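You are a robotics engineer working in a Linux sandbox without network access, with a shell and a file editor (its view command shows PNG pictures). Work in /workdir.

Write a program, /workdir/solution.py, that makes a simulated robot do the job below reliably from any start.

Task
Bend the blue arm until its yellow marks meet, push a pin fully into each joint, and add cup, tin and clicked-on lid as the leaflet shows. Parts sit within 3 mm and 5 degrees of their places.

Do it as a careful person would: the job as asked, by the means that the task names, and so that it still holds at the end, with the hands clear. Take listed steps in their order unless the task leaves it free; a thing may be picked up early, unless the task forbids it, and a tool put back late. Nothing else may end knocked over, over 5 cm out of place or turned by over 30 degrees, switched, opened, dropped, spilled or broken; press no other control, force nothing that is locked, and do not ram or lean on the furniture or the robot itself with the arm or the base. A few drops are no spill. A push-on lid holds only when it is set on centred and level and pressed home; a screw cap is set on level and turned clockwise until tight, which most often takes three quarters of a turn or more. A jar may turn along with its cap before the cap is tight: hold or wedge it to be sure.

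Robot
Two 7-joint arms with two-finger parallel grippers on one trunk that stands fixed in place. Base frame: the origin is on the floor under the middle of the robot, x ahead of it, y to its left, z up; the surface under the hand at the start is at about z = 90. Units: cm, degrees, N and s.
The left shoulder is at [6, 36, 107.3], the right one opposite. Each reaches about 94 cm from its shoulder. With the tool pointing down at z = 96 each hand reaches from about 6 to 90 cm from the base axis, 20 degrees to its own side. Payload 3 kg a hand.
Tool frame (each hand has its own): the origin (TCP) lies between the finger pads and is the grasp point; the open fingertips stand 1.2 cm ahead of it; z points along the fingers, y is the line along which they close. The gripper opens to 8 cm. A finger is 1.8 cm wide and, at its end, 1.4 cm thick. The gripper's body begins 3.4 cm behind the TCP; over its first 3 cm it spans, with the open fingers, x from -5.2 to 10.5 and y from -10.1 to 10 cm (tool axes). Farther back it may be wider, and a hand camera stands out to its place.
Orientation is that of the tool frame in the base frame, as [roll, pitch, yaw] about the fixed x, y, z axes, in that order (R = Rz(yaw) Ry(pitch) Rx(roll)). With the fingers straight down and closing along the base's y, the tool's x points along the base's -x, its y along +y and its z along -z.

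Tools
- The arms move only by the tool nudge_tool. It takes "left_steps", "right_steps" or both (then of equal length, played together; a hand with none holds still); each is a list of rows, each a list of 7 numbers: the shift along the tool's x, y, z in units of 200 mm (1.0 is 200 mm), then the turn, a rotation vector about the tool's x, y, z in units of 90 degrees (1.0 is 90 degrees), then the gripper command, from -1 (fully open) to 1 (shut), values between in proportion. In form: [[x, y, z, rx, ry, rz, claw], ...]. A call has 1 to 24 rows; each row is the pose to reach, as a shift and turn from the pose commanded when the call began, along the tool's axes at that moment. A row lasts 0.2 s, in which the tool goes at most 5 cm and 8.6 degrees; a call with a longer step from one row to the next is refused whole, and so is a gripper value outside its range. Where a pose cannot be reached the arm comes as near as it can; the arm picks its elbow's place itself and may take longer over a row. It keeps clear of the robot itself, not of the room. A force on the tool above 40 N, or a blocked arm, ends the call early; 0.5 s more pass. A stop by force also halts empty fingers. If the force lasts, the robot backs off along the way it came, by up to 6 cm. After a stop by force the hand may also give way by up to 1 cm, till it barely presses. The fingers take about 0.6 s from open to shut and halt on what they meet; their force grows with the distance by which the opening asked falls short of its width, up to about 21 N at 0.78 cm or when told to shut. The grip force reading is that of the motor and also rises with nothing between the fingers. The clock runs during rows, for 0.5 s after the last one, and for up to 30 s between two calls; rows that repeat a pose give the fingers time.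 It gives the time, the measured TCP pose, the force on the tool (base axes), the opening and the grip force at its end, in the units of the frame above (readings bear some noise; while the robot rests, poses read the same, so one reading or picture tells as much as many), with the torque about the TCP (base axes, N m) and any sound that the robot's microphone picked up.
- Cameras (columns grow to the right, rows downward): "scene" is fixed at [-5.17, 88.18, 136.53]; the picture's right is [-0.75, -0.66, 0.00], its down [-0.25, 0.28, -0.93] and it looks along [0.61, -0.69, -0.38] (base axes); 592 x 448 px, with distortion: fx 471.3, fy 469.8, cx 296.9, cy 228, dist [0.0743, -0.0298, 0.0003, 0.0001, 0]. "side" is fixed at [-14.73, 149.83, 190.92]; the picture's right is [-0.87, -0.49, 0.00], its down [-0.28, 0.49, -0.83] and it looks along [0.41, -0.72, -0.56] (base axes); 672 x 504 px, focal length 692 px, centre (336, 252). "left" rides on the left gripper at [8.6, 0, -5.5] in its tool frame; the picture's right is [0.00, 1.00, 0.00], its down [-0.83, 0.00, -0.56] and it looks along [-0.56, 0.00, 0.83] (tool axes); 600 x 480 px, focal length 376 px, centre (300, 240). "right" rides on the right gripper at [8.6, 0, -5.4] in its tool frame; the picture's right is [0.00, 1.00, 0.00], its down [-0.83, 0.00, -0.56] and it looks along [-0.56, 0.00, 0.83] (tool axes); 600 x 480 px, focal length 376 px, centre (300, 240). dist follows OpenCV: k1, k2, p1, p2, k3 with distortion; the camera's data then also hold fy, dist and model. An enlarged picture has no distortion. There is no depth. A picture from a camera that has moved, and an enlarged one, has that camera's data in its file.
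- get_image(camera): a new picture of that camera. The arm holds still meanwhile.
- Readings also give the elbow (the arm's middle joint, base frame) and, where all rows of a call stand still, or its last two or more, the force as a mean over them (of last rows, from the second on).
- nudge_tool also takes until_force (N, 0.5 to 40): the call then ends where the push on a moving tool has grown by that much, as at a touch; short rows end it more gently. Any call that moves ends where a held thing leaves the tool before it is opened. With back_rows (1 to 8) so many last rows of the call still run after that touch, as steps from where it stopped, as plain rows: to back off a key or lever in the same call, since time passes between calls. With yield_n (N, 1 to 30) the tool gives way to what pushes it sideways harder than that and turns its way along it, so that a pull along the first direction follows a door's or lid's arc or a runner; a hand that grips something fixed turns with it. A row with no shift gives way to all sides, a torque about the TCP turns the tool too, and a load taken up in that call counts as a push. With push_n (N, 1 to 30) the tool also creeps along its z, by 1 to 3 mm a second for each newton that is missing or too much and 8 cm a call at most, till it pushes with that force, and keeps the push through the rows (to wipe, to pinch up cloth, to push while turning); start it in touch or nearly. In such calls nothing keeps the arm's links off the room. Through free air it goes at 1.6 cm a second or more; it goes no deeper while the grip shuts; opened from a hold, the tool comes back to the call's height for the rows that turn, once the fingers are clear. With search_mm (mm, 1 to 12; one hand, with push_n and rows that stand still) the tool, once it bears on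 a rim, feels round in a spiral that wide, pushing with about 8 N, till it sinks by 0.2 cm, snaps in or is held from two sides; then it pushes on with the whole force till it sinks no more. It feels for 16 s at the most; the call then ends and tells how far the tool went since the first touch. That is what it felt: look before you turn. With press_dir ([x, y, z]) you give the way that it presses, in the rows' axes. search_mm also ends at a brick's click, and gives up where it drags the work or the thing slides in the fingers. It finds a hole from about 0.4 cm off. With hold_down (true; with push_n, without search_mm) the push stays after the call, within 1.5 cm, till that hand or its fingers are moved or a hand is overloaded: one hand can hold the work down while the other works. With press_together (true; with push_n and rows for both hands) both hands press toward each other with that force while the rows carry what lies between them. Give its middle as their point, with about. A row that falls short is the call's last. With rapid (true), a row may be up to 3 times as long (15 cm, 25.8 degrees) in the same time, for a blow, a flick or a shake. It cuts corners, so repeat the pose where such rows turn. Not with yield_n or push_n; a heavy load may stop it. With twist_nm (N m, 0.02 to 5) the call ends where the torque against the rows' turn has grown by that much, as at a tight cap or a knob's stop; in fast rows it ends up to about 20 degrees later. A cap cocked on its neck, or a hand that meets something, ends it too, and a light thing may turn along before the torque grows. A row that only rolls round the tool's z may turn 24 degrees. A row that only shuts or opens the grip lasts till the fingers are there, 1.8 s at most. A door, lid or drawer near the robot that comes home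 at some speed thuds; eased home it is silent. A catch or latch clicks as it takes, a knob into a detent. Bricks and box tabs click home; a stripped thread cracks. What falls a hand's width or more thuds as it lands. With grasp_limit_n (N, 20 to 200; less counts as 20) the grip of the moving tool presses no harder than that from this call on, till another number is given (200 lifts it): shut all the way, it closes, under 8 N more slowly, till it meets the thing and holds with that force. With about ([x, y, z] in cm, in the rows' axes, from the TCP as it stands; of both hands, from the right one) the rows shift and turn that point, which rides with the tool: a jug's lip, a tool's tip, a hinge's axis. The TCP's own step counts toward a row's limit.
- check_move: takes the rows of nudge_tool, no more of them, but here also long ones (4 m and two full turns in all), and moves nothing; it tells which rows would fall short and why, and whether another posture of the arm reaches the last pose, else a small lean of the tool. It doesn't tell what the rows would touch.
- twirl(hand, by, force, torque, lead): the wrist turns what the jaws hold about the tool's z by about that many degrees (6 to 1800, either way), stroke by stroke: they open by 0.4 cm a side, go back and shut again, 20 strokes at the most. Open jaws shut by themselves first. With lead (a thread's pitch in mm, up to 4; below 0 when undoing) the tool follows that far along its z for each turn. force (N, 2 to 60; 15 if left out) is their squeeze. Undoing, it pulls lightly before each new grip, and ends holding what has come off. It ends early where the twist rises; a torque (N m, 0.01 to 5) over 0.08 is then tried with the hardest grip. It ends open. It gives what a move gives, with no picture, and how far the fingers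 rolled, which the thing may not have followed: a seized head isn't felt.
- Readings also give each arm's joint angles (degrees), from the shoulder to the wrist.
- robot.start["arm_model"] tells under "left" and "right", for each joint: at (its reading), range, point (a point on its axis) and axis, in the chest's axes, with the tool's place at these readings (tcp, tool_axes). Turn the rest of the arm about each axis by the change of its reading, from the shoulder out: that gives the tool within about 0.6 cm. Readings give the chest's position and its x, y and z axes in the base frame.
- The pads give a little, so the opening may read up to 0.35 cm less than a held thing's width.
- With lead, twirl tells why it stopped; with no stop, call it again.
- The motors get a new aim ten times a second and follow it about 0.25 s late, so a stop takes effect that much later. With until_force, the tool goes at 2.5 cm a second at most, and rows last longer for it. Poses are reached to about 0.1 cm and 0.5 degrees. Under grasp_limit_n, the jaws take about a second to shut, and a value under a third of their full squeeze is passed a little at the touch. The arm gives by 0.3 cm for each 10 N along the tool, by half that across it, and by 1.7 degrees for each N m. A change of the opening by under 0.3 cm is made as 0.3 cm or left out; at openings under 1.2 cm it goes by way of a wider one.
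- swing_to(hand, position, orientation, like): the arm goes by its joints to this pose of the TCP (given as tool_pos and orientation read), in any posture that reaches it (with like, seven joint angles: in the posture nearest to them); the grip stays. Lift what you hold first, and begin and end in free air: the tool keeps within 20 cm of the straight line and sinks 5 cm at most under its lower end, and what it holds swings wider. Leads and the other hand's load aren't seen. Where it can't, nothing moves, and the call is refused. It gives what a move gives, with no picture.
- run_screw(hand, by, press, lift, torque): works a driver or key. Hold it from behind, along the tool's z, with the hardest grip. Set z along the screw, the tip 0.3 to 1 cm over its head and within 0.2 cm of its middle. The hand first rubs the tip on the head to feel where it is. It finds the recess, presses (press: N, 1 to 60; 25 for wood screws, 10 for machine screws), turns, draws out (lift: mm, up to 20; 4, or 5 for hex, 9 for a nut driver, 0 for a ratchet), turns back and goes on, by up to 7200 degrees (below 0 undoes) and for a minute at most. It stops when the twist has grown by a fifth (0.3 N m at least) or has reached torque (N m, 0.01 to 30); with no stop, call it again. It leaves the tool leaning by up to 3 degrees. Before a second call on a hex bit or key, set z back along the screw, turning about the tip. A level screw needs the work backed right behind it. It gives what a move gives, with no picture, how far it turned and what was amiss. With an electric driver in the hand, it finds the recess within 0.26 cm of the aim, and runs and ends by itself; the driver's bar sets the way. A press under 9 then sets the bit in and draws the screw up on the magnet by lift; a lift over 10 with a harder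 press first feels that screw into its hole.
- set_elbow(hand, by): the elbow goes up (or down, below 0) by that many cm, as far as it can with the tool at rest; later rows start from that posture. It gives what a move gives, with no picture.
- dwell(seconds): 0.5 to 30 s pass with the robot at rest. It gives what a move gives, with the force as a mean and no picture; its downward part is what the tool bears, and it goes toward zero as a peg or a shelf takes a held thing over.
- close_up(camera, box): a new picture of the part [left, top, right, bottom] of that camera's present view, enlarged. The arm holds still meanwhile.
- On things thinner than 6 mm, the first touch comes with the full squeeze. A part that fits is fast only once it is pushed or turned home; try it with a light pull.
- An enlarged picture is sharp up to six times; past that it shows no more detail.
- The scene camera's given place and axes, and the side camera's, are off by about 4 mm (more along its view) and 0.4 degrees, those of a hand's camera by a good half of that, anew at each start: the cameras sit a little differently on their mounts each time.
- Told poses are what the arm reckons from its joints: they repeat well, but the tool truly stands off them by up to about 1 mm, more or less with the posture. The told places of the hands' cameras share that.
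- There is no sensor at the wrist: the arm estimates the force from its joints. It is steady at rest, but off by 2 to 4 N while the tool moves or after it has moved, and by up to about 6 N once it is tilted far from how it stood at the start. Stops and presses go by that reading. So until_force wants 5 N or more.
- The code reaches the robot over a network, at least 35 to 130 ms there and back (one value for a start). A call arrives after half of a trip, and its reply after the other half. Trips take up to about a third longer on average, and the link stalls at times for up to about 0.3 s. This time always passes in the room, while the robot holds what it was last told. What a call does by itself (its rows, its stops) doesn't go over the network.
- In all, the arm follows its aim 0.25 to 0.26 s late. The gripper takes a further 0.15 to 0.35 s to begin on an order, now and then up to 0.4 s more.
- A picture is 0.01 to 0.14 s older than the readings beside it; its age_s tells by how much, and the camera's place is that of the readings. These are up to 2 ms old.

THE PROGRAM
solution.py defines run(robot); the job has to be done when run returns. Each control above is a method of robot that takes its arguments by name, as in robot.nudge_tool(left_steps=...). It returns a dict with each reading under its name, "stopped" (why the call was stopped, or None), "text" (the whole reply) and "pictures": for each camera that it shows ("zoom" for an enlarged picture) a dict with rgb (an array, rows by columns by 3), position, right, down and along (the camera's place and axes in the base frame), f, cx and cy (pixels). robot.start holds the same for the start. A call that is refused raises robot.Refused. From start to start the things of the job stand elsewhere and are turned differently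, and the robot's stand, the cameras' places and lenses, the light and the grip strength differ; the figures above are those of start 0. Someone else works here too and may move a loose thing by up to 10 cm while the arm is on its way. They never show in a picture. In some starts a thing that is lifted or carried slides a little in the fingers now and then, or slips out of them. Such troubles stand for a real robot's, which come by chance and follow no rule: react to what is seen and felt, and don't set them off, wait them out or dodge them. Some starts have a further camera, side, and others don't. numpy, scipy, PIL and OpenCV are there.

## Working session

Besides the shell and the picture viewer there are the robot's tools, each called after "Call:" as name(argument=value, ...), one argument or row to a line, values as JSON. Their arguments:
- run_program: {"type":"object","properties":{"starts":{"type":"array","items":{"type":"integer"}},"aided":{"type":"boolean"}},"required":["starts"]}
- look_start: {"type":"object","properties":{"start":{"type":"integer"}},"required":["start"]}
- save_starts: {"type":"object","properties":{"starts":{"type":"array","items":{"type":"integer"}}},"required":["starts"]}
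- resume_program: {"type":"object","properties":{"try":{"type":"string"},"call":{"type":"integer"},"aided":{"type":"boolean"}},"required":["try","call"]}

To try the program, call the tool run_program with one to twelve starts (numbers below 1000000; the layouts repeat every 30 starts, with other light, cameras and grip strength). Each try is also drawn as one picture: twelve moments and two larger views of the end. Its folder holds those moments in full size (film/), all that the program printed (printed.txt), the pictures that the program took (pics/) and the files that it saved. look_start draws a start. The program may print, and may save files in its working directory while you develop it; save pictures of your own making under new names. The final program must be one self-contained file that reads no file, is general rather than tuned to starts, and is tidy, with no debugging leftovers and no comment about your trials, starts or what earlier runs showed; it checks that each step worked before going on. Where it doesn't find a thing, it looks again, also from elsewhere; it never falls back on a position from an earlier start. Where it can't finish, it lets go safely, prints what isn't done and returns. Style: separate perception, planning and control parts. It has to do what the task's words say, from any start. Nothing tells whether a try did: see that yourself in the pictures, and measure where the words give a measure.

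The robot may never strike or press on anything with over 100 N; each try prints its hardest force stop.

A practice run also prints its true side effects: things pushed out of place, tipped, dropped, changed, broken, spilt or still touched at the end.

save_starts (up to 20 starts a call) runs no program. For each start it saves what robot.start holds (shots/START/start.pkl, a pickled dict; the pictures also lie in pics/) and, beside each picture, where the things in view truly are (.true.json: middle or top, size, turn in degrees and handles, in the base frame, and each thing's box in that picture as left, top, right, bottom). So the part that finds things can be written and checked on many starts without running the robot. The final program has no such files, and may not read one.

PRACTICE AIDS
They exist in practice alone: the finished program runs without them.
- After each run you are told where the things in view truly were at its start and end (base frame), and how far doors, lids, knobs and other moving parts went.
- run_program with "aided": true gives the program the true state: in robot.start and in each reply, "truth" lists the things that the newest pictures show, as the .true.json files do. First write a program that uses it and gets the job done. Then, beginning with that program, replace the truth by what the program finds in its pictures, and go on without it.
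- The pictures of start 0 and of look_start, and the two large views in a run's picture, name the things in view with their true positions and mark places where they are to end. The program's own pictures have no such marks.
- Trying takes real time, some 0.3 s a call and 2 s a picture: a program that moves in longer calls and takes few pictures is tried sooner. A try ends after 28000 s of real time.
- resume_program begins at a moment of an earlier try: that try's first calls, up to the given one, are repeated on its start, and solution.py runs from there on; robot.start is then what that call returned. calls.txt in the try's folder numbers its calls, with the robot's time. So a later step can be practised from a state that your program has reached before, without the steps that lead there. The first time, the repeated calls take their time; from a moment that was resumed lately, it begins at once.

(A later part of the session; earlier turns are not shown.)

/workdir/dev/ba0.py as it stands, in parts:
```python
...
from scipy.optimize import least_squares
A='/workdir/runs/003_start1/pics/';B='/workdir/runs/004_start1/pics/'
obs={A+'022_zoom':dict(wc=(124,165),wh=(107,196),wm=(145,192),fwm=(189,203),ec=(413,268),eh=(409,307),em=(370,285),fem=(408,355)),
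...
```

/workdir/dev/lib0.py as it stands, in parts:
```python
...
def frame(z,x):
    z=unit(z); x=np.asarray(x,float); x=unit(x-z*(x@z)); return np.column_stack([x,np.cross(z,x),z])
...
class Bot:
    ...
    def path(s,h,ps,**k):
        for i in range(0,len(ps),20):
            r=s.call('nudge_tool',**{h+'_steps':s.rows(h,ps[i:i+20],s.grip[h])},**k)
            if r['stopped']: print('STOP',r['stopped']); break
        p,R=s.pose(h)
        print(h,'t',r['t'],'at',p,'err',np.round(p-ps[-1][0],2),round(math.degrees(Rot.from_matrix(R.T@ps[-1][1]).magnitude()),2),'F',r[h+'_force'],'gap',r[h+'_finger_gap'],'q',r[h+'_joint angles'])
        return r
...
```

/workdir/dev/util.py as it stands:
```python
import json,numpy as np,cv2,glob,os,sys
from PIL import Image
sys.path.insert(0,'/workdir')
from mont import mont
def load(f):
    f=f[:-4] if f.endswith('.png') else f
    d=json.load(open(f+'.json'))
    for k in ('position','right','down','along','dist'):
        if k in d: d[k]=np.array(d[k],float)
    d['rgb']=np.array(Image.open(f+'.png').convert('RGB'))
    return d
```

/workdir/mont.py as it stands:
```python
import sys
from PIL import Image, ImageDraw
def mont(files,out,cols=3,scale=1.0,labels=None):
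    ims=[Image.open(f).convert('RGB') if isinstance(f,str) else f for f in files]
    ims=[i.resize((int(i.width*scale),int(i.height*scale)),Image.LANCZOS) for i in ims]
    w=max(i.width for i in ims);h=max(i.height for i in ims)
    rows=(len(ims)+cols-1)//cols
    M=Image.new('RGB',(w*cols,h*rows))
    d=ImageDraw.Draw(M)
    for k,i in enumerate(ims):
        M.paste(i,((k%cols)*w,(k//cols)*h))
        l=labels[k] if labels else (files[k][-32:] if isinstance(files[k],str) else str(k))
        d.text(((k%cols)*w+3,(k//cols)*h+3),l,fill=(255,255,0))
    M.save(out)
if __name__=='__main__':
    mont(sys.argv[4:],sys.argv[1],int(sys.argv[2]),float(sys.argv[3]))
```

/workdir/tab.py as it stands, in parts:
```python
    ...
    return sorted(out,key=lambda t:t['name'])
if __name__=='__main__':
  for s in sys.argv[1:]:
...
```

```bash
cd /workdir; mkdir -p src; cat > src/a_geometry.py <<'E'
"""Pose the blue training arm, pin its joints, and add tin, lid and cup.

Parts of this file: geometry, shapes, perception, planning, control, the job.
Lengths are in cm, angles in degrees, forces in N, all in the robot's base frame.
"""
import itertools
import math

import cv2
import numpy as np
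from scipy.optimize import least_squares
from scipy.spatial import ConvexHull
from scipy.spatial.transform import Rotation

# --------------------------------------------------------------------------
# Geometry
# --------------------------------------------------------------------------

X, Y, Z = np.eye(3)
HANDS = ("left", "right")
SIDE = {"left": 1.0, "right": -1.0}
OTHER = {"left": "right", "right": "left"}
TABLE = 90.0


def vec(*values):
    return np.array(values, float)


def unit(v):
    v = np.asarray(v, float)
    return v / np.maximum(np.linalg.norm(v, axis=-1, keepdims=True), 1e-12)


def polar(degrees):
    return vec(math.cos(math.radians(degrees)), math.sin(math.radians(degrees)))


def heading(degrees):
    return np.append(polar(degrees), 0.0)


def azimuth(v):
    return math.degrees(math.atan2(v[1], v[0]))


def angle_between(a, b):
    return math.degrees(math.acos(float(np.clip(unit(a) @ unit(b), -1, 1))))


def spin(degrees):
    """Rotation matrix of a rotation vector that is given in degrees."""
    return cv2.Rodrigues(np.radians(np.asarray(degrees, float)))[0]


def spin_of(matrix):
    return np.degrees(Rotation.from_matrix(matrix).as_rotvec())


def axes(z, x):
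    """Axes with the given z, and with x as near to the given one as can be."""
    z = unit(z)
    x = unit(x - z * (x @ z))
    return np.column_stack([x, np.cross(z, x), z])


def axes_along(z):
    return axes(z, X if abs(unit(z)[0]) < 0.8 else Y)


class Pose:
    """A place p and axes R."""

    def __init__(self, p=(0, 0, 0), R=None):
        self.p = np.array(p, float)
        self.R = np.eye(3) if R is None else R

    def __matmul__(self, other):
        return Pose(self.p + self.R @ other.p, self.R @ other.R)

    def __call__(self, points):
        return np.asarray(points, float) @ self.R.T + self.p

    def inverse(self):
        return Pose(-self.R.T @ self.p, self.R.T)

    def shifted(self, by):
        return Pose(self.p + by, self.R)

    def backed(self, by):
        return self.shifted(-by * self.z)

    def distance(self, other):
        """Length and angle between two poses."""
        return np.linalg.norm(other.p - self.p), np.linalg.norm(spin_of(self.R.T @ other.R))

    def line_to(self, other, step, turn):
        """Evenly spaced poses up to the other one, without this one."""
        length, angle = self.distance(other)
        n = max(1, math.ceil(length / step), math.ceil(angle / turn))
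        twist = spin_of(self.R.T @ other.R)
        return [Pose(self.p + (other.p - self.p) * i / n, self.R @ spin(twist * i / n))
                for i in range(1, n + 1)]

    @property
    def z(self):
        return self.R[:, 2]


def small_pose(six):
    return Pose(six[:3], spin(six[3:6]))


class Solid:
    """A convex body between two parallel loops with the same number of corners.

    tint weighs the logarithms of red, green and blue so that the body stands out from what
    lies behind it; it is zero for bare metal and None where the outline is of no use.
    """

    def __init__(self, lower, upper, tint=None, creases=False):
        self.corners = np.vstack([lower, upper])
        self.tint, self.creases = tint, creases
        self.n = n = len(lower)
        middle = self.corners.mean(0)
        cap = unit(np.cross(lower[n // 3] - lower[0], lower[2 * n // 3] - lower[0]))
        normals = np.vstack([unit(np.cross(np.roll(lower, -1, 0) - lower, upper - lower)), cap, cap])
        anchors = np.vstack([lower, lower[0], upper[0]])
        self.normals = normals * np.sign(((anchors - middle) * normals).sum(1))[:, None]
        self.offsets = (self.normals * anchors).sum(1)
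        self.middle = middle
        self.radius = np.linalg.norm(self.corners - middle, axis=1).max()

    def clearance(self, points):
        """A lower bound of each point's distance from the body; negative inside."""
        return (points @ self.normals.T - self.offsets).max(-1)

    def hit(self, eye, rays):
        """How many ray lengths from the eye each ray meets the body; inf where it does not."""
        slope = rays @ self.normals.T
        room = self.offsets - self.normals @ eye
        t = room / np.where(np.abs(slope) < 1e-9, 1e-9, slope)
        enter = np.where(slope < 0, t, -np.inf).max(1)
        leave = np.where(slope >= 0, t, np.inf).min(1)
        return np.where((enter < leave) & (enter > 0), enter, np.inf)

    def edges(self, eye):
        """Pairs of corner numbers for the edges that an eye sees as outline or crease."""
        n = self.n
        faces = self.normals @ eye > self.offsets
        here = np.arange(n)
        after = np.roll(here, -1)
        pairs = [np.column_stack([here, here + n])[faces[:n] != np.roll(faces[:n], 1)]]
        for first, cap in ((0, faces[n]), (n, faces[n + 1])):
            shown = (faces[:n] | cap) if self.creases else (faces[:n] != cap)
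            pairs.append(np.column_stack([here, after])[shown] + first)
        return np.vstack(pairs)


class Decal:
    """A flat patch on a surface: a mark, a cap or a hole."""

    def __init__(self, loop, normal, tint):
        self.corners, self.normal, self.tint = loop, normal, tint
        self.middle = loop.mean(0)

    def edges(self, eye):
        here = np.arange(len(self.corners))
        facing = unit(eye - self.middle) @ self.normal > 0.3
        return np.column_stack([here, np.roll(here, -1)])[:len(here) if facing else 0]


def circle(radius, centre=(0, 0), n=40):
    a = np.arange(n) * 2 * np.pi / n
    return np.column_stack([np.cos(a), np.sin(a)]) * radius + centre


def rounded(discs, n=48):
    """The outline of the hull of discs, each (u, v, radius)."""
    a = (np.arange(n) + 0.5) * 2 * np.pi / n
    ways = np.column_stack([np.cos(a), np.sin(a)])
    discs = np.asarray(discs, float)
    outer = discs[(ways @ discs[:, :2].T + discs[:, 2]).argmax(1)]
    return outer[:, :2] + ways * outer[:, 2:]


def rectangle(u0, u1, v0, v1):
    return vec((u0, v0), (u1, v0), (u1, v1), (u0, v1))


def dash(degrees, inner, outer, width, centre=(0, 0)):
    c, s = polar(degrees)
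    return rectangle(inner, outer, -width / 2, width / 2) @ vec((c, s), (-s, c)) + centre


def at_x(loop, x):
    return np.column_stack([np.full(len(loop), x), loop])


def at_z(loop, z):
    return np.column_stack([loop, np.full(len(loop), z)])


def slab_x(loop, x0, x1, tint=None):
    return Solid(at_x(loop, x0), at_x(loop, x1), tint)


def slab_z(loop, z0, z1, tint=None):
    return Solid(at_z(loop, z0), at_z(loop, z1), tint)


def box(x0, x1, y0, y1, z0, z1, tint=None):
    return slab_z(rectangle(x0, x1, y0, y1), z0, z1, tint)


def cone(z0, r0, z1, r1, tint=None, creases=False, centre=(0, 0), n=40):
    return Solid(at_z(circle(r0, centre, n), z0), at_z(circle(r1, centre, n), z1), tint, creases)

E
cat > src/c_edges.py <<'E'

# --------------------------------------------------------------------------
# Perception: pictures, and fitting shapes to the edges in them
# --------------------------------------------------------------------------


class View:
    """A picture of a hand's camera, with the tool's pose and the fingers' opening."""

    def __init__(self, picture, hand, tool, gap):
        self.hand, self.tool, self.gap = hand, tool, gap
        self.rgb = picture["rgb"].astype(np.float32)
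        self.f = float(picture["f"])
        self.centre = vec(picture["cx"] - 0.5, picture["cy"] - 0.5)
        self.size = vec(self.rgb.shape[1], self.rgb.shape[0])
        told = np.column_stack([picture["right"], picture["down"], picture["along"]])
        self.told = Pose(picture["position"], Rotation.from_matrix(told).as_matrix())
        self.camera = self.told

    def project(self, points, camera=None):
        camera = camera or self.camera
        local = (np.asarray(points) - camera.p) @ camera.R
        return self.f * local[..., :2] / np.maximum(local[..., 2:], 0.1) + self.centre

    def rays(self, pixels):
        flat = (np.asarray(pixels, float) - self.centre) / self.f
        return np.concatenate([flat, np.ones(flat.shape[:-1] + (1,))], -1) @ self.camera.R.T

    def on_level(self, pixels, height):
        rays = self.rays(pixels)
        return self.camera.p + rays * (height - self.camera.p[2]) / np.minimum(rays[..., 2:], -1e-3)

    def inside(self, pixels, margin=2):
        return ((pixels > margin) & (pixels < self.size - 1 - margin)).all(-1)

    def sample(self, pixels, image=None):
        """The image at an array of pixels of shape (m, n, 2)."""
        grid = np.ascontiguousarray(pixels, np.float32)
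        return cv2.remap(self.rgb if image is None else image, grid, None, cv2.INTER_LINEAR,
                         borderMode=cv2.BORDER_REPLICATE)

    def fingers(self, margin=0.25):
        return [(solid, self.tool) for solid in finger_solids(self.gap, margin)]

    def sees(self, points, others=()):
        """Which points lie in the picture and are hidden neither by fingers nor by the others."""
        rays = points - self.camera.p
        depth = first_hit(self.fingers() + list(others), self.camera.p, rays)[0]
        return self.inside(self.project(points)) & (depth > 1 - 0.2 / np.linalg.norm(rays, axis=1))


def tinted(rgb, tint):
    return np.log(rgb + 8.0) @ np.asarray(tint, np.float32)


def first_hit(placed, eye, rays):
    """For each ray, how far along it the first of the placed solids is, and that one's number."""
    depth = np.full((len(placed) + 1, len(rays)), np.inf)
    for i, (item, pose) in enumerate(placed):
        if isinstance(item, Solid):
            depth[i] = item.hit((eye - pose.p) @ pose.R, rays @ pose.R)
    return depth.min(0), depth.argmin(0)


def corners_of(placed):
    return np.vstack([pose(item.corners) for item, pose in placed])


class Edges:
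    """Points on the edges of placed shapes that a view should show, and where it does show them."""

    def __init__(self, view, placed, others=(), spacing=0.4):
        self.view = view
        eye = view.camera.p
        ends, share, owner, first = [], [], [], 0
        for i, (item, pose) in enumerate(placed):
            if item.tint is not None:
                pairs = item.edges((eye - pose.p) @ pose.R)
                length = np.linalg.norm(item.corners[pairs[:, 0]] - item.corners[pairs[:, 1]], axis=1)
                count = np.ceil(length / (spacing if isinstance(item, Solid) else spacing / 2)).astype(int)
                ends.append(np.repeat(pairs, count, 0) + first)
                share += [(np.arange(c) + 0.5) / c for c in count]
                owner.append(np.full(count.sum(), i))
            first += len(item.corners)
        self.ends, self.owner = np.vstack(ends), np.concatenate(owner)
        self.share = np.concatenate(share + [np.zeros(0)])[:, None]
        corners = corners_of(placed)
        self.pixels = view.project(self.points(corners))
        along = unit(view.project(corners[self.ends[:, 1]]) - view.project(corners[self.ends[:, 0]]))
        normals = np.column_stack([along[:, 1], -along[:, 0]])
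        middles = view.project(np.array([pose(item.middle) for item, pose in placed]))[self.owner]
        self.normals = normals * np.sign((normals * (self.pixels - middles)).sum(1))[:, None]
        self.tints = np.array([item.tint or METAL for item, _ in placed], np.float32)[self.owner]
        self.depth = (self.points(corners) - eye) @ view.camera.z
        self.keep(view.inside(self.pixels, 4) & (self.depth > 3))
        self.keep(view.sees(self.points(corners), list(placed) + list(others)))
        beyond = view.rays(self.pixels + self.normals * (0.08 * view.f / self.depth)[:, None])
        blockers = list(placed) + view.fingers()
        depth, behind = first_hit(blockers, eye, beyond)
        kinds = [item.tint for item, _ in blockers]
        alike = np.array([isinstance(placed[o][0], Solid) and not placed[o][0].creases
                          and kinds[o] == kinds[b] for o, b in zip(self.owner, behind)], bool)
        self.keep(np.isinf(depth) | (~alike & (depth > self.depth - 0.5)))
        self.found = np.zeros(len(self.pixels), bool)
        self.seen = self.pixels

    def keep(self, chosen):
        for name in ("ends", "share", "owner", "pixels", "normals", "tints", "depth"):
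            setattr(self, name, getattr(self, name)[chosen])

    def points(self, corners):
        return corners[self.ends[:, 0]] * (1 - self.share) + corners[self.ends[:, 1]] * self.share

    def search(self, reach):
        """Look for each edge up to reach (cm) to either side of where it is expected."""
        if not len(self.pixels):
            return self
        view = self.view
        span = max(2.5, reach * view.f / np.median(self.depth))
        step = max(0.5, span / 24)
        pad = max(3, round(2.0 * max(1.0, view.f / 800) / step))
        half = math.ceil(span / step) + pad
        offsets = np.arange(-half, half + 1) * step
        grid = self.pixels[:, None] + offsets[:, None] * self.normals[:, None]
        across = (self.normals @ vec((0, 1), (-1, 0)))[:, None]
        colours = sum(view.sample(grid + across * k) for k in (-1.5, -0.5, 0.5, 1.5)) / 4
        logs = np.log(colours + 8.0)
        sums = np.cumsum(np.pad(logs, ((0, 0), (1, 0), (0, 0))), 1)
        k = np.arange(pad, len(offsets) - pad)
        jump = ((sums[:, k] - sums[:, k - pad]) - (sums[:, k + 1 + pad] - sums[:, k + 1])) / pad
        bare = ~self.tints.any(1)
        strength = np.where(bare[:, None], 1.5 * np.abs(jump).mean(2), np.einsum("mkc,mc->mk", jump, self.tints))
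        score = np.sqrt(np.maximum(strength, 0)) * np.exp(-0.5 * (offsets[k] / (1.2 * span)) ** 2)
        best = score.argmax(1)
        rows = np.arange(len(best))
        window = colours[rows[:, None], k[best][:, None] + np.arange(-pad, pad + 1)]
        change = window[:, 0] - window[:, -1]
        slope = np.maximum(-np.einsum("mkc,mc->mk", np.diff(window, axis=1), change), 0) ** 2
        fine = (slope * (np.arange(-pad, pad) + 0.5)).sum(1) / np.maximum(slope.sum(1), 1e-9)
        self.found = (strength[rows, best] > 0.07) & (best > 0) & (best < len(k) - 1)
        self.seen = self.pixels + self.normals * (offsets[k[best]] + fine * step)[:, None]
        return self

    def misfit(self, corners, camera):
        """How far (cm) each edge point lies from the edge that was found for it."""
        off = ((self.view.project(self.points(corners), camera) - self.seen) * self.normals).sum(1)
        return off * self.depth / self.view.f


class Fit:
    """The result of fit_edges: values, their covariance, and the share of edges that agree."""

    def __init__(self, values, covariance, edges, agree):
        self.values, self.covariance, self.edges, self.agree = values, covariance, edges, agree
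        self.count = int(sum(a.sum() for a in agree))
        self.quality = self.count / max(1, sum(len(a) for a in agree))

    def quality_of(self, owners):
        flags = np.concatenate([a[np.isin(e.owner, owners)] for e, a in zip(self.edges, self.agree)])
        return flags.mean() if len(flags) else 0.0


def fit_edges(views, shape, guess, prior, covariance, reaches, camera=None, others=(), spacing=0.4,
              tolerance=0.06):
    """Move shape(values) until its edges lie on those in the views.

    camera(values, number) gives a view's camera where that is being estimated too.
    """
    values = np.array(guess, float)
    stiffness = np.linalg.inv(covariance)
    camera = camera or (lambda _, i: views[i].camera)

    def misfits(v):
        corners = corners_of(shape(v))
        return [e.misfit(corners, camera(v, i)) for i, e in enumerate(edges)]

    for reach in reaches:
        for i, view in enumerate(views):
            view.camera = camera(values, i)
        edges = [Edges(view, shape(values), others, spacing).search(reach) for view in views]
        found = np.concatenate([e.found for e in edges])
        noise = np.concatenate([np.maximum(0.012, 0.4 * e.depth / e.view.f)
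                                * math.sqrt(max(1.0, len(e.depth) / 40)) for e in edges])
        start = np.concatenate(misfits(values))
        slopes = np.column_stack([(np.concatenate(misfits(values + 1e-3 * d)) - start) / 1e-3
                                  for d in np.eye(len(values))])
        change = np.zeros(len(values))
        for scale in (1.0, 0.5, 0.3, 0.2, 0.2):
            off = start + slopes @ change
            weight = found / noise ** 2 / (1 + (off / max(0.04, scale * reach)) ** 2) ** 2
            normal = slopes.T @ (weight[:, None] * slopes) + stiffness
            change = -np.linalg.solve(normal, slopes.T @ (weight * start) + stiffness @ (values - prior))
        values = values + change
    for i, view in enumerate(views):
        view.camera = camera(values, i)
    agree = [e.found & (np.abs(off) < np.maximum(tolerance, 0.9 * e.depth / e.view.f))
             for e, off in zip(edges, misfits(values))]
    return Fit(values, np.linalg.inv(normal), edges, agree)

E
cat > dev/shape0.py <<'E'
BLUE=(-0.5,-0.5,1.0);YELLOW=(0.5,0.5,-1.0);HOLE=(0.0,0.0,-1.0);DARK=(-0.33,-0.33,-0.33);METAL=(0.0,0.0,0.0);RED=(1.0,-0.5,-0.5);ORANGE=(1.0,0.0,-1.0)
def finger_solids(gap, margin=0.0):
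    out=[]
    for s in (1,-1):
        y=lambda a,b:sorted((s*(gap/2+a-margin),s*(gap/2+b+margin)))
        w=0.9+margin
        out.append(box(-w,w,*y(0,1.4),-0.7,1.2+margin))
        out.append(Solid(at_z(rectangle(-w,w,*y(0.3,1.4)),-0.7),at_z(rectangle(-w-.15,w+.15,*y(1.0,2.6)),-2.4)))
        out.append(box(-w-.15,w+.15,*y(1.0,2.6),-3.6,-2.4))
    return out
E
cat > dev/fitshape.py <<'E'
from util import *
for f in ('/workdir/src/a_geometry.py','shape0.py','/workdir/src/c_edges.py'): exec(open(f).read())
S=dict(px0=-9,px1=8.5,py0=-17.5,py1=8.5,pz=0.6,pr=1.0,baseR=7.5,baseZ=3.8,tR=6.7,tZ=5.0,ux0=-2.05,ux1=-0.25,uR=2.8,fx0=-0.1,fx1=1.9,fR=3.4,fR2=3.4,cR=3.3,wR=2.7,noseR=0.6,nose=3.7,wx0=-2.05,wx1=-0.25,
 capR=0.85,capx=-2.1,holeR=0.36,shr=2,sha=78,ehr=2,eha=68,whr=2,wha=88,thr=5.6,tha=121,mw=0.35,
 sma=12,smi=1.8,smo=2.7,cma=12,cmi=2.85,cmo=3.3,ema=122,emi=1.7,emo=2.6,femi=2.85,femo=3.35,wma=42,wmi=1.8,wmo=2.65,fwmi=2.85,fwmo=3.35,tma=194,tmi=5.3,tmo=6.5,bmi=6.75,bmo=7.45,
 ringy=-6.6,ringx=-1.15,ringR=2.4,ringr=1.95,ringz0=-0.45,ringz1=0.45,crx=-5.9,cry=-13.5,crR=2.4,crr=2.0,crz=1.1,blk0=4.5,blk1=9.5,blkh=4.2,blkx0=0.1,blkx1=1.7,mR=2.2,mx=3.4,shz=10.5,L1=17,L2=14)
if os.path.exists('shape.json'): S.update(json.load(open('shape.json')))
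def parts(s):
    g=type('o',(),s)
    el=g.L1*polar(110);wr=g.L2*polar(235);r=g.pr
    base=[slab_z(rounded([(g.px0+r,g.py0+r,r),(g.px1-r,g.py0+r,r),(g.px1-r,g.py1-r,r),(g.px0+r,g.py1-r,r)],16),0,g.pz,DARK),cone(g.pz,g.baseR,g.baseZ,g.baseR,BLUE),Decal(at_z(dash(g.tma,g.bmi,g.bmo,g.mw),g.baseZ),Z,YELLOW),
      Decal(at_z(circle(g.crR,(g.crx,g.cry)),g.crz),Z,(.33,.33,.33)),Decal(at_z(circle(g.crr,(g.crx,g.cry)),g.crz),Z,DARK)]
    tur=[cone(g.baseZ,g.tR,g.tZ,g.tR,BLUE),slab_x(rounded([(0,g.shz,g.cR),(-2.9,g.tZ,0.1),(2.9,g.tZ,0.1)]),g.fx0,g.fx1,BLUE),slab_x(circle(g.mR,(0,g.shz)),g.fx1,g.mx),
      Decal(at_z(dash(g.tma,g.tmi,g.tmo,g.mw),g.tZ),Z,YELLOW),Decal(at_z(circle(g.holeR,g.thr*polar(g.tha),12),g.tZ),Z,HOLE),Decal(at_x(dash(g.sma,g.cmi,g.cmo,g.mw,(0,g.shz)),g.fx0),-X,YELLOW)]
    NB=(.5,.5,-1.)
    up=[slab_x(rounded([(0,0,g.uR),(*el,g.uR)]),g.ux0,g.ux1,BLUE),Decal(at_x(circle(g.capR,(0,0),20),g.capx),-X,NB),Decal(at_x(circle(g.capR,el,20),g.capx),-X,NB),
      Decal(at_x(circle(g.holeR,g.shr*polar(g.sha),12),g.ux0),-X,HOLE),Decal(at_x(circle(g.holeR,el+g.ehr*polar(g.eha),12),g.ux0),-X,HOLE),
      Decal(at_x(dash(g.sma,g.smi,g.smo,g.mw),g.ux0),-X,YELLOW),Decal(at_x(dash(g.ema,g.emi,g.emo,g.mw,el),g.ux0),-X,YELLOW)]
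    c,sn=polar(235);M=vec((c,sn),(sn,-c))
    fo=[slab_x(rounded([(0,0,g.fR),(*wr,g.fR2)]),g.fx0,g.fx1,BLUE),slab_x(rectangle(g.blk0,g.blk1,3,g.blkh)@M,g.blkx0,g.blkx1,BLUE),slab_x(circle(g.mR),g.fx1,g.mx),slab_x(circle(g.mR,wr),g.fx1,g.mx),
      Decal(at_x(dash(g.ema,g.femi,g.femo,g.mw),g.fx0),-X,YELLOW),Decal(at_x(dash(g.wma,g.fwmi,g.fwmo,g.mw,wr),g.fx0),-X,YELLOW)]
    w=[slab_x(rounded([(0,0,g.wR),(-g.nose,0,g.noseR)]),g.wx0,g.wx1,BLUE),Decal(at_x(circle(g.capR,(0,0),20),g.capx),-X,NB),Decal(at_x(circle(g.holeR,g.whr*polar(g.wha),12),g.wx0),-X,HOLE),Decal(at_x(dash(g.wma,g.wmi,g.wmo,g.mw),g.wx0),-X,YELLOW),
      cone(g.ringz0,g.ringR,g.ringz1,g.ringR,METAL,True,(g.ringx,g.ringy)),Decal(at_z(circle(g.ringr,(g.ringx,g.ringy)),g.ringz1),Z,METAL)]
    return [base,tur,up,fo,w]
def place(s,O,q):
    b=Pose(O);t=b@Pose((0,0,0),spin(Z*q[0]));u=t@Pose((0,0,s['shz']),spin(X*q[1]));f=u@Pose((0,*(s['L1']*polar(110))),spin(X*q[2]));w=f@Pose((0,*(s['L2']*polar(235))),spin(X*q[3]))
    return [(i,p) for L,p in zip(parts(s),(b,t,u,f,w)) for i in L]
CAMR=np.column_stack([[0,1,0],unit([-0.8265,0,-0.5629]),unit([-0.5629,0,0.8265])])
def mkview(f,hand='right',gap=8):
    d=load(f);v=View(d,hand,None,gap);v.tool=v.told@Pose((8.6,0,-5.45),CAMR).inverse();v.name=f;return v
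def draw(e,agree=None,k=1):
    im=np.clip(255*(e.view.rgb/255)**0.7,0,255).astype(np.uint8);im=cv2.resize(im,None,fx=k,fy=k,interpolation=cv2.INTER_CUBIC)
    for i,p in enumerate(e.pixels):
        c=(0,255,0) if agree is not None and agree[i] else (255,0,0)
        cv2.circle(im,tuple(int(round(a*16)) for a in (p+.5)*k-.5),12,c,-1,cv2.LINE_AA,4)
    return Image.fromarray(im)
if __name__=='__main__':
    A='/workdir/runs/003_start1/pics/';B='/workdir/runs/004_start1/pics/'
    files=[A+x for x in '021_right 022_zoom 024_right 025_zoom 028_right 029_zoom 031_right 032_zoom'.split()]+[B+x for x in '031_right 032_zoom 034_right 038_right 039_zoom 004_zoom'.split()]
    views=[mkview(f) for f in files]
    keys=[k for k in S if k not in('shz','L1','L2','mR','mx')]
    s0=np.array([S[k] for k in keys],float);n=len(keys)
    sig=[4 if k in('sha','eha','wha','tha','sma','ema','wma','tma') else 0.3 for k in keys]
    pos=sorted({tuple(np.round(v.told.p,0)) for v in views});idx=[pos.index(tuple(np.round(v.told.p,0))) for v in views]
    g=np.r_[s0,[-0.08,0.02,0.1,0.1,-0.32,0.07],np.zeros(6*len(pos))]
    if os.path.exists('cam.npy'): g[n:]=np.load('cam.npy')
    cov=np.diag(np.r_[sig,[.25]*3,[.3]*3,[.04,.04,.04,.04,.04,.04]*len(pos)]**2)
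    cache={}
    def shape(v):
        key=v[:n].tobytes()
        if key not in cache: cache.clear();cache[key]=place({**S,**dict(zip(keys,v[:n]))},(63.5,8.5,90),(30,30,-60,45))
        return cache[key]
    cam=lambda v,i:views[i].told@small_pose(v[n:n+6]+v[n+6+6*idx[i]:n+12+6*idx[i]])
    F=fit_edges(views,shape,g,np.r_[s0,np.zeros(len(g)-n)],cov,eval(sys.argv[1]),cam)
    sd=np.sqrt(np.diag(F.covariance))
    print(F.quality,' '.join(f'{k}={v:.2f}({e:.2f})' for k,v,e in zip(keys,F.values,sd)));print(F.values[n:].round(2).reshape(-1,6))
    json.dump(dict(zip(keys,F.values[:n])),open('shape.json','w'));np.save('cam.npy',F.values[n:])
    ims=[draw(e,a) for e,a in zip(F.edges,F.agree)]
    mont([ims[i] for i in (0,1,3,5,7,9,10,12,13)],'/tmp/m.png',3)
E
cd dev; time python3 fitshape.py "[0.6,0.4,0.3,0.2,0.15,0.1]"
```

```text
0.8781322576702114 px0=-9.00(0.01) px1=8.48(0.02) py0=-17.51(0.01) py1=8.97(0.03) pz=0.75(0.02) pr=1.25(0.05) baseR=7.46(0.01) baseZ=3.81(0.02) tR=6.58(0.02) tZ=5.02(0.01) ux0=-2.15(0.02) ux1=-0.41(0.02) uR=2.65(0.01) fx0=-0.12(0.02) fx1=1.91(0.02) fR=3.28(0.01) fR2=3.18(0.00) cR=3.57(0.01) wR=2.51(0.01) noseR=0.99(0.02) nose=3.19(0.03) wx0=-2.17(0.02) wx1=-0.35(0.04) capR=0.86(0.00) capx=-2.24(0.01) holeR=0.33(0.00) shr=1.90(0.02) sha=79.75(0.51) ehr=1.90(0.02) eha=69.83(0.44) whr=1.90(0.01) wha=90.13(0.24) thr=5.52(0.03) tha=121.85(0.36) mw=0.36(0.01) sma=10.06(0.25) smi=1.79(0.03) smo=2.62(0.03) cma=12.00(0.30) cmi=2.84(0.29) cmo=3.52(0.03) ema=124.85(0.23) emi=1.57(0.02) emo=2.41(0.02) femi=2.56(0.04) femo=3.17(0.03) wma=39.85(0.13) wmi=1.56(0.01) wmo=2.41(0.01) fwmi=2.51(0.03) fwmo=3.12(0.02) tma=194.96(0.09) tmi=5.35(0.05) tmo=6.56(0.04) bmi=6.67(0.04) bmo=7.43(0.03) ringy=-6.36(0.02) ringx=-1.52(0.02) ringR=2.23(0.02) ringr=2.21(0.02) ringz0=-0.55(0.01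) ringz1=0.54(0.01) crx=-5.80(0.01) cry=-13.51(0.01) crR=2.42(0.01) crr=2.10(0.01) crz=1.35(0.02) blk0=4.26(0.03) blk1=10.17(0.02) blkh=4.47(0.02) blkx0=0.54(0.11) blkx1=1.59(0.04)
[[-0.24 -0.18  0.11 -0.12 -0.22  0.16]
 [-0.02  0.03  0.01 -0.02 -0.01  0.02]
 [-0.01 -0.   -0.04 -0.02 -0.01 -0.03]
 [ 0.02 -0.02  0.    0.    0.01  0.01]
 [-0.01  0.    0.01 -0.   -0.01 -0.02]
 [ 0.04 -0.05  0.03  0.05  0.02  0.  ]
 [ 0.    0.07  0.03 -0.06  0.01  0.03]
 [-0.03 -0.04 -0.04  0.06 -0.01 -0.02]]
real	0m12.042s
user	0m11.730s
sys	0m1.299s
```

View /tmp/m.png

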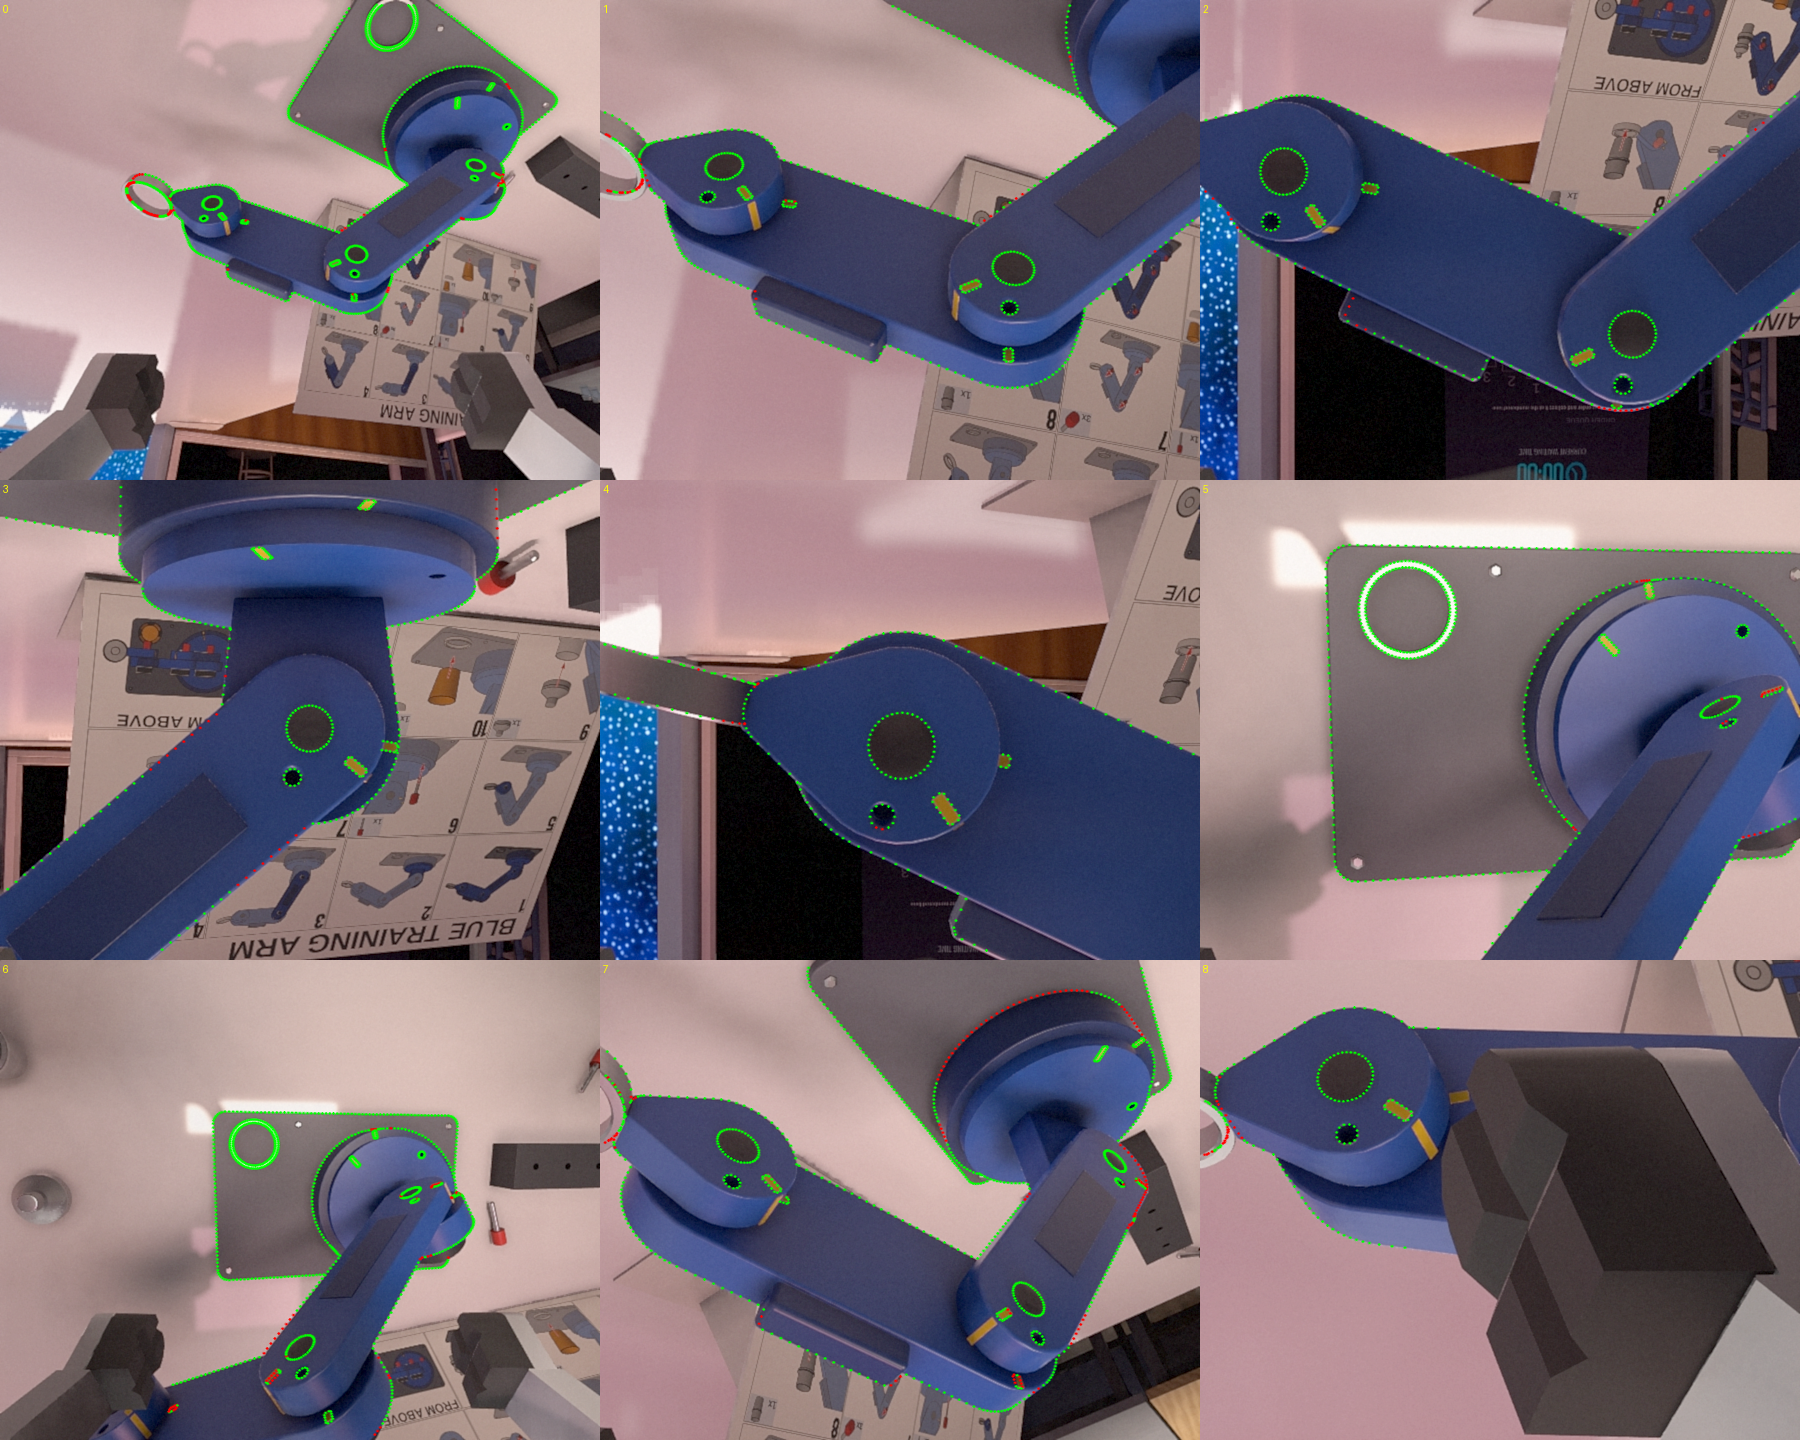

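```bash
cd /workdir/dev; python3 - <<'E'
import re,json
s=open('fitshape.py').read()
s=s.replace("uR=2.8,","uR=2.8,uR2=2.55,").replace("(*el,g.uR)","(*el,g.uR2)")
open('fitshape.py','w').write(s)
d=json.load(open('shape.json'));d.update(uR=2.8,ringR=2.4,ringr=2.0,ringx=-1.25,ringy=-6.5,ringz0=-.5,ringz1=.5,blk1=10.4);json.dump(d,open('shape.json','w'))
E
python3 fitshape.py "[0.3,0.2,0.2,0.15,0.1,0.1]"
cat > fitrev.py <<'E'
from fitshape import *
B='/workdir/runs/004_start1/pics/'
m=np.load('cam.npy')[:6]
def prof(view,c,out):
    # rectify the picture on the vertical plane through the axis, facing the camera
    d=unit((c-view.camera.p)*[1,1,0]);side=np.cross(Z,d)
    u,z=np.meshgrid(np.arange(-3.5,3.5,0.0125),np.arange(8,-1,-0.0125))
    im=view.sample(view.project(c+u[...,None]*side+z[...,None]*Z));im=np.clip(255*(im/255)**.8,0,255).astype(np.uint8)
    for k in range(0,9): cv2.line(im,(0,int((8-k)*80)),(20,int((8-k)*80)),(0,255,0))
    return Image.fromarray(im)
def rev(names,files,c0,mk,s0):
    views=[mkview(B+f) for f in files]
    for v in views: v.camera=v.told@small_pose(m)
    g=np.r_[c0,s0]
    shape=lambda v:[(i,Pose((v[0],v[1],90))) for i in mk(*v[2:])]
    F=fit_edges(views,shape,g,g,np.eye(len(g))*.3**2,[.4,.3,.2,.15,.1,.07],spacing=.2)
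    print(F.quality,F.values[:2].round(2),' '.join(f'{k}={v:.2f}({e:.2f})' for k,v,e in zip(names.split(),F.values[2:],np.sqrt(np.diag(F.covariance))[2:])))
    return [draw(e,a) for e,a in zip(F.edges,F.agree)]
ims=rev('r0 r1 z1 z2 rf r2 h',['008_zoom','011_zoom'],(50.2,-27),lambda r0,r1,z1,z2,rf,r2,h:[cone(0,r0,z1,r1,METAL,True),cone(z1,rf,z2,rf,METAL,True),cone(z2,r2,h,r2,METAL,True)],(1.6,1.9,3.9,4.2,2.35,1.95,7))
ims+=rev('R z1 z2 r h',['016_zoom','019_zoom'],(62.9,-25),lambda R,z1,z2,r,h:[cone(0,R,z1,R,METAL,True),cone(z1,R,z2,r,METAL,True),cone(z2,r,h,r,METAL,True)],(2.35,1,2.1,.85,3.3))
ims+=rev('r0 r1 h',['024_zoom','027_zoom'],(58.2,-44.5),lambda r0,r1,h:[cone(0,r0,h,r1,ORANGE)],(1.8,2.5,5.2))
A='/workdir/runs/003_start1/pics/'
views=[mkview(B+'034_right'),mkview(A+'029_zoom'),mkview(B+'044_right')]
mont(ims,'/tmp/m2.png',3)
E
python3 fitrev.py
```

```text
0.8967772624568914 px0=-9.00(0.01) px1=8.48(0.02) py0=-17.52(0.01) py1=8.99(0.03) pz=0.74(0.02) pr=1.26(0.05) baseR=7.46(0.01) baseZ=3.81(0.02) tR=6.58(0.02) tZ=5.01(0.01) ux0=-2.15(0.02) ux1=-0.40(0.02) uR=2.80(0.01) uR2=2.56(0.01) fx0=-0.13(0.02) fx1=1.91(0.02) fR=3.28(0.01) fR2=3.18(0.01) cR=3.57(0.01) wR=2.51(0.01) noseR=0.99(0.02) nose=3.18(0.03) wx0=-2.17(0.02) wx1=-0.36(0.04) capR=0.86(0.00) capx=-2.24(0.01) holeR=0.33(0.00) shr=1.90(0.02) sha=79.82(0.51) ehr=1.89(0.02) eha=69.88(0.44) whr=1.90(0.01) wha=90.12(0.25) thr=5.52(0.03) tha=121.85(0.36) mw=0.36(0.01) sma=10.04(0.26) smi=1.78(0.03) smo=2.62(0.03) cma=12.00(0.30) cmi=2.84(0.30) cmo=3.52(0.03) ema=124.89(0.23) emi=1.57(0.02) emo=2.41(0.02) femi=2.54(0.04) femo=3.17(0.03) wma=39.88(0.14) wmi=1.56(0.01) wmo=2.41(0.01) fwmi=2.51(0.03) fwmo=3.12(0.02) tma=194.95(0.09) tmi=5.36(0.04) tmo=6.57(0.04) bmi=6.67(0.04) bmo=7.43(0.03) ringy=-6.62(0.01) ringx=-1.28(0.02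) ringR=2.56(0.01) ringr=2.17(0.01) ringz0=-0.56(0.01) ringz1=0.61(0.01) crx=-5.80(0.01) cry=-13.51(0.01) crR=2.42(0.01) crr=2.10(0.01) crz=1.35(0.02) blk0=4.25(0.03) blk1=10.17(0.01) blkh=4.50(0.02) blkx0=0.67(0.09) blkx1=1.55(0.04)
[[-0.24 -0.18  0.1  -0.11 -0.23  0.16]
 [-0.02  0.03  0.02 -0.01 -0.01  0.02]
 [-0.01 -0.   -0.04 -0.03 -0.01 -0.02]
 [ 0.01 -0.01  0.01  0.    0.01  0.  ]
 [-0.01 -0.    0.02 -0.   -0.01 -0.01]
 [ 0.04 -0.05  0.02  0.04  0.02 -0.01]
 [-0.    0.07  0.03 -0.06  0.01  0.04]
 [-0.02 -0.04 -0.04  0.06 -0.01 -0.02]]
0.7209302325581395 [ 50.12 -27.02] r0=1.70(0.01) r1=2.03(0.01) z1=3.95(0.01) z2=4.24(0.01) rf=2.08(0.00) r2=1.90(0.00) h=7.04(0.01)
0.9224952741020794 [ 62.75 -25.  ] R=2.35(0.00) z1=1.22(0.01) z2=1.87(0.01) r=0.73(0.00) h=3.39(0.01)
0.9439252336448598 [ 58.06 -44.55] r0=1.78(0.01) r1=2.54(0.00) h=5.25(0.01)
```

View /tmp/m2.png

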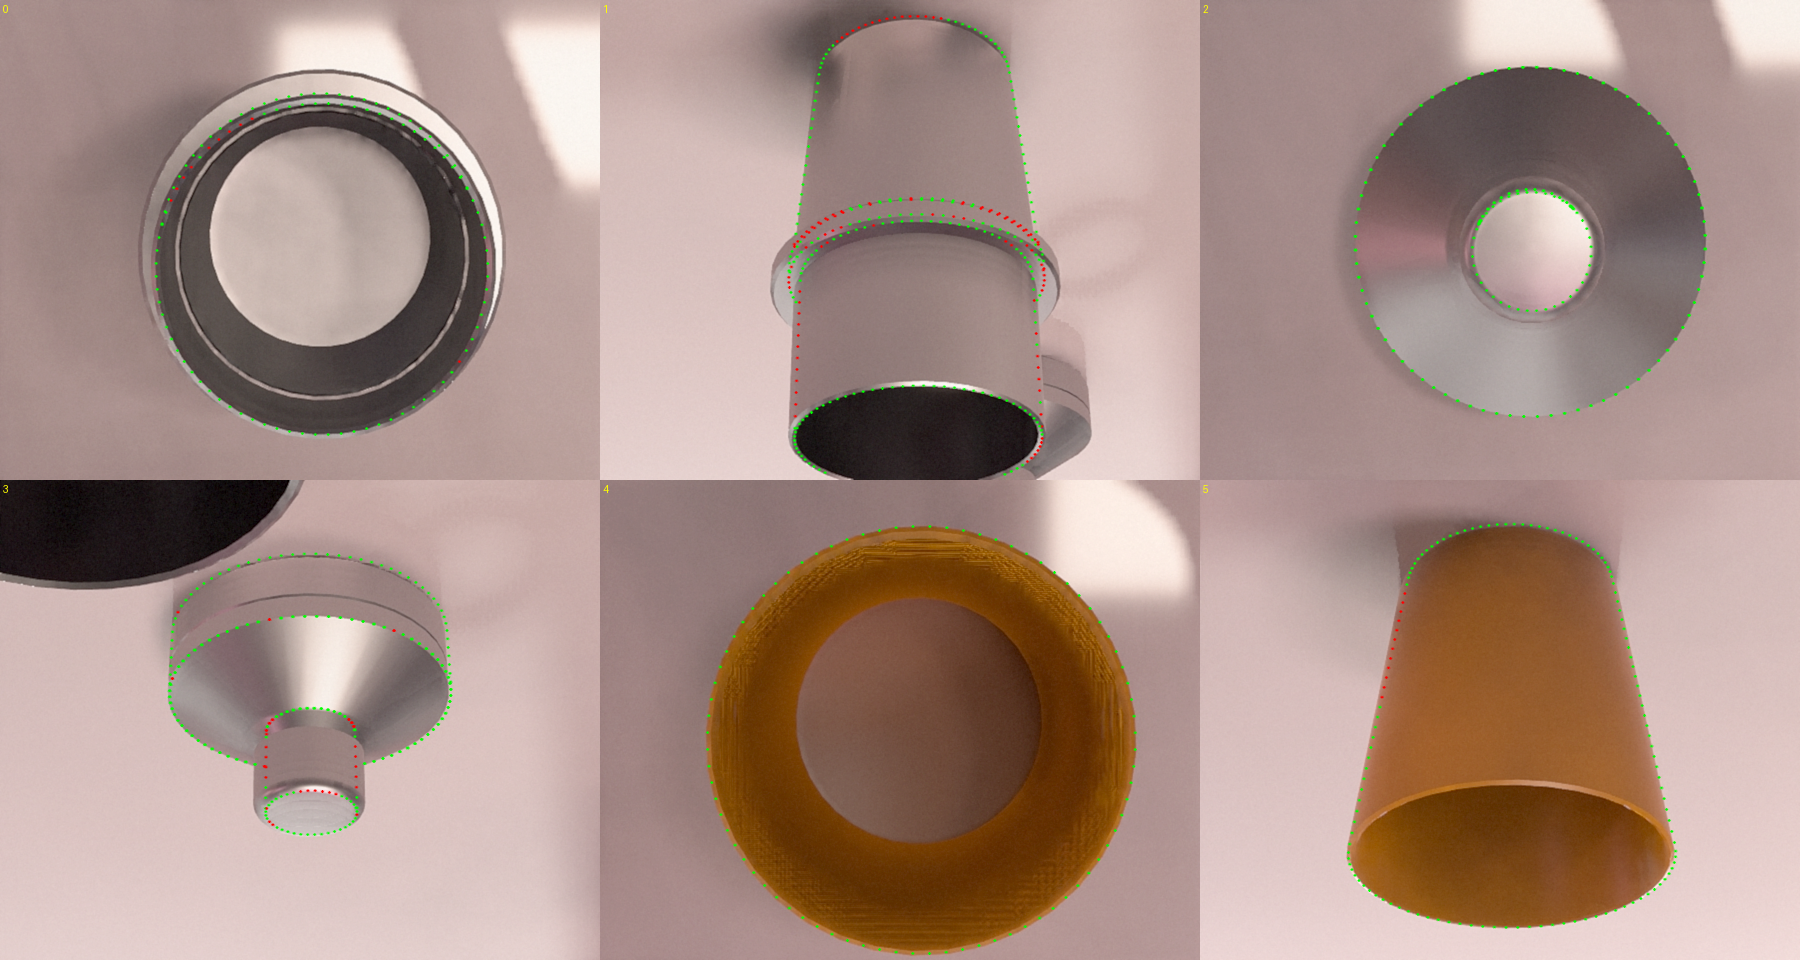

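```bash
cd /workdir/dev; cat > handview.py <<'E'
from fitshape import *
B='/workdir/runs/004_start1/pics/'
m=np.load('cam.npy')[:6]
def ortho(f,tool,axis,val):
    v=mkview(B+f);v.camera=v.told@small_pose(m)
    u,z=np.meshgrid(np.arange(-13,13,1/30),np.arange(-19,3,1/30))
    P=np.stack([u,np.full_like(u,val),z],-1) if axis=='y' else np.stack([np.full_like(u,val),u,z],-1)
    im=v.sample(v.project(tool(P)));im=np.clip(255*(im/255)**.5,0,255).astype(np.uint8)
    for k in range(-12,13,2):
        cv2.line(im,((k+13)*30,0),((k+13)*30,659),(0,160,0));cv2.putText(im,str(k),((k+13)*30+2,655),0,.4,(255,255,0))
    for k in range(-18,3,2):
        cv2.line(im,(0,(k+19)*30),(779,(k+19)*30),(0,160,0));cv2.putText(im,str(k),(2,(k+19)*30-2),0,.4,(255,255,0))
    return Image.fromarray(im)
D=np.diag([-1.,1,-1])
mont([ortho('044_right',Pose((45,15,118),D),'y',-1.3),ortho('048_right',Pose((45,15,118),spin(Z*-90)@D),'x',-4.5)],'/tmp/m.png',2)
E
python3 handview.py
```

```text
(no output)
```

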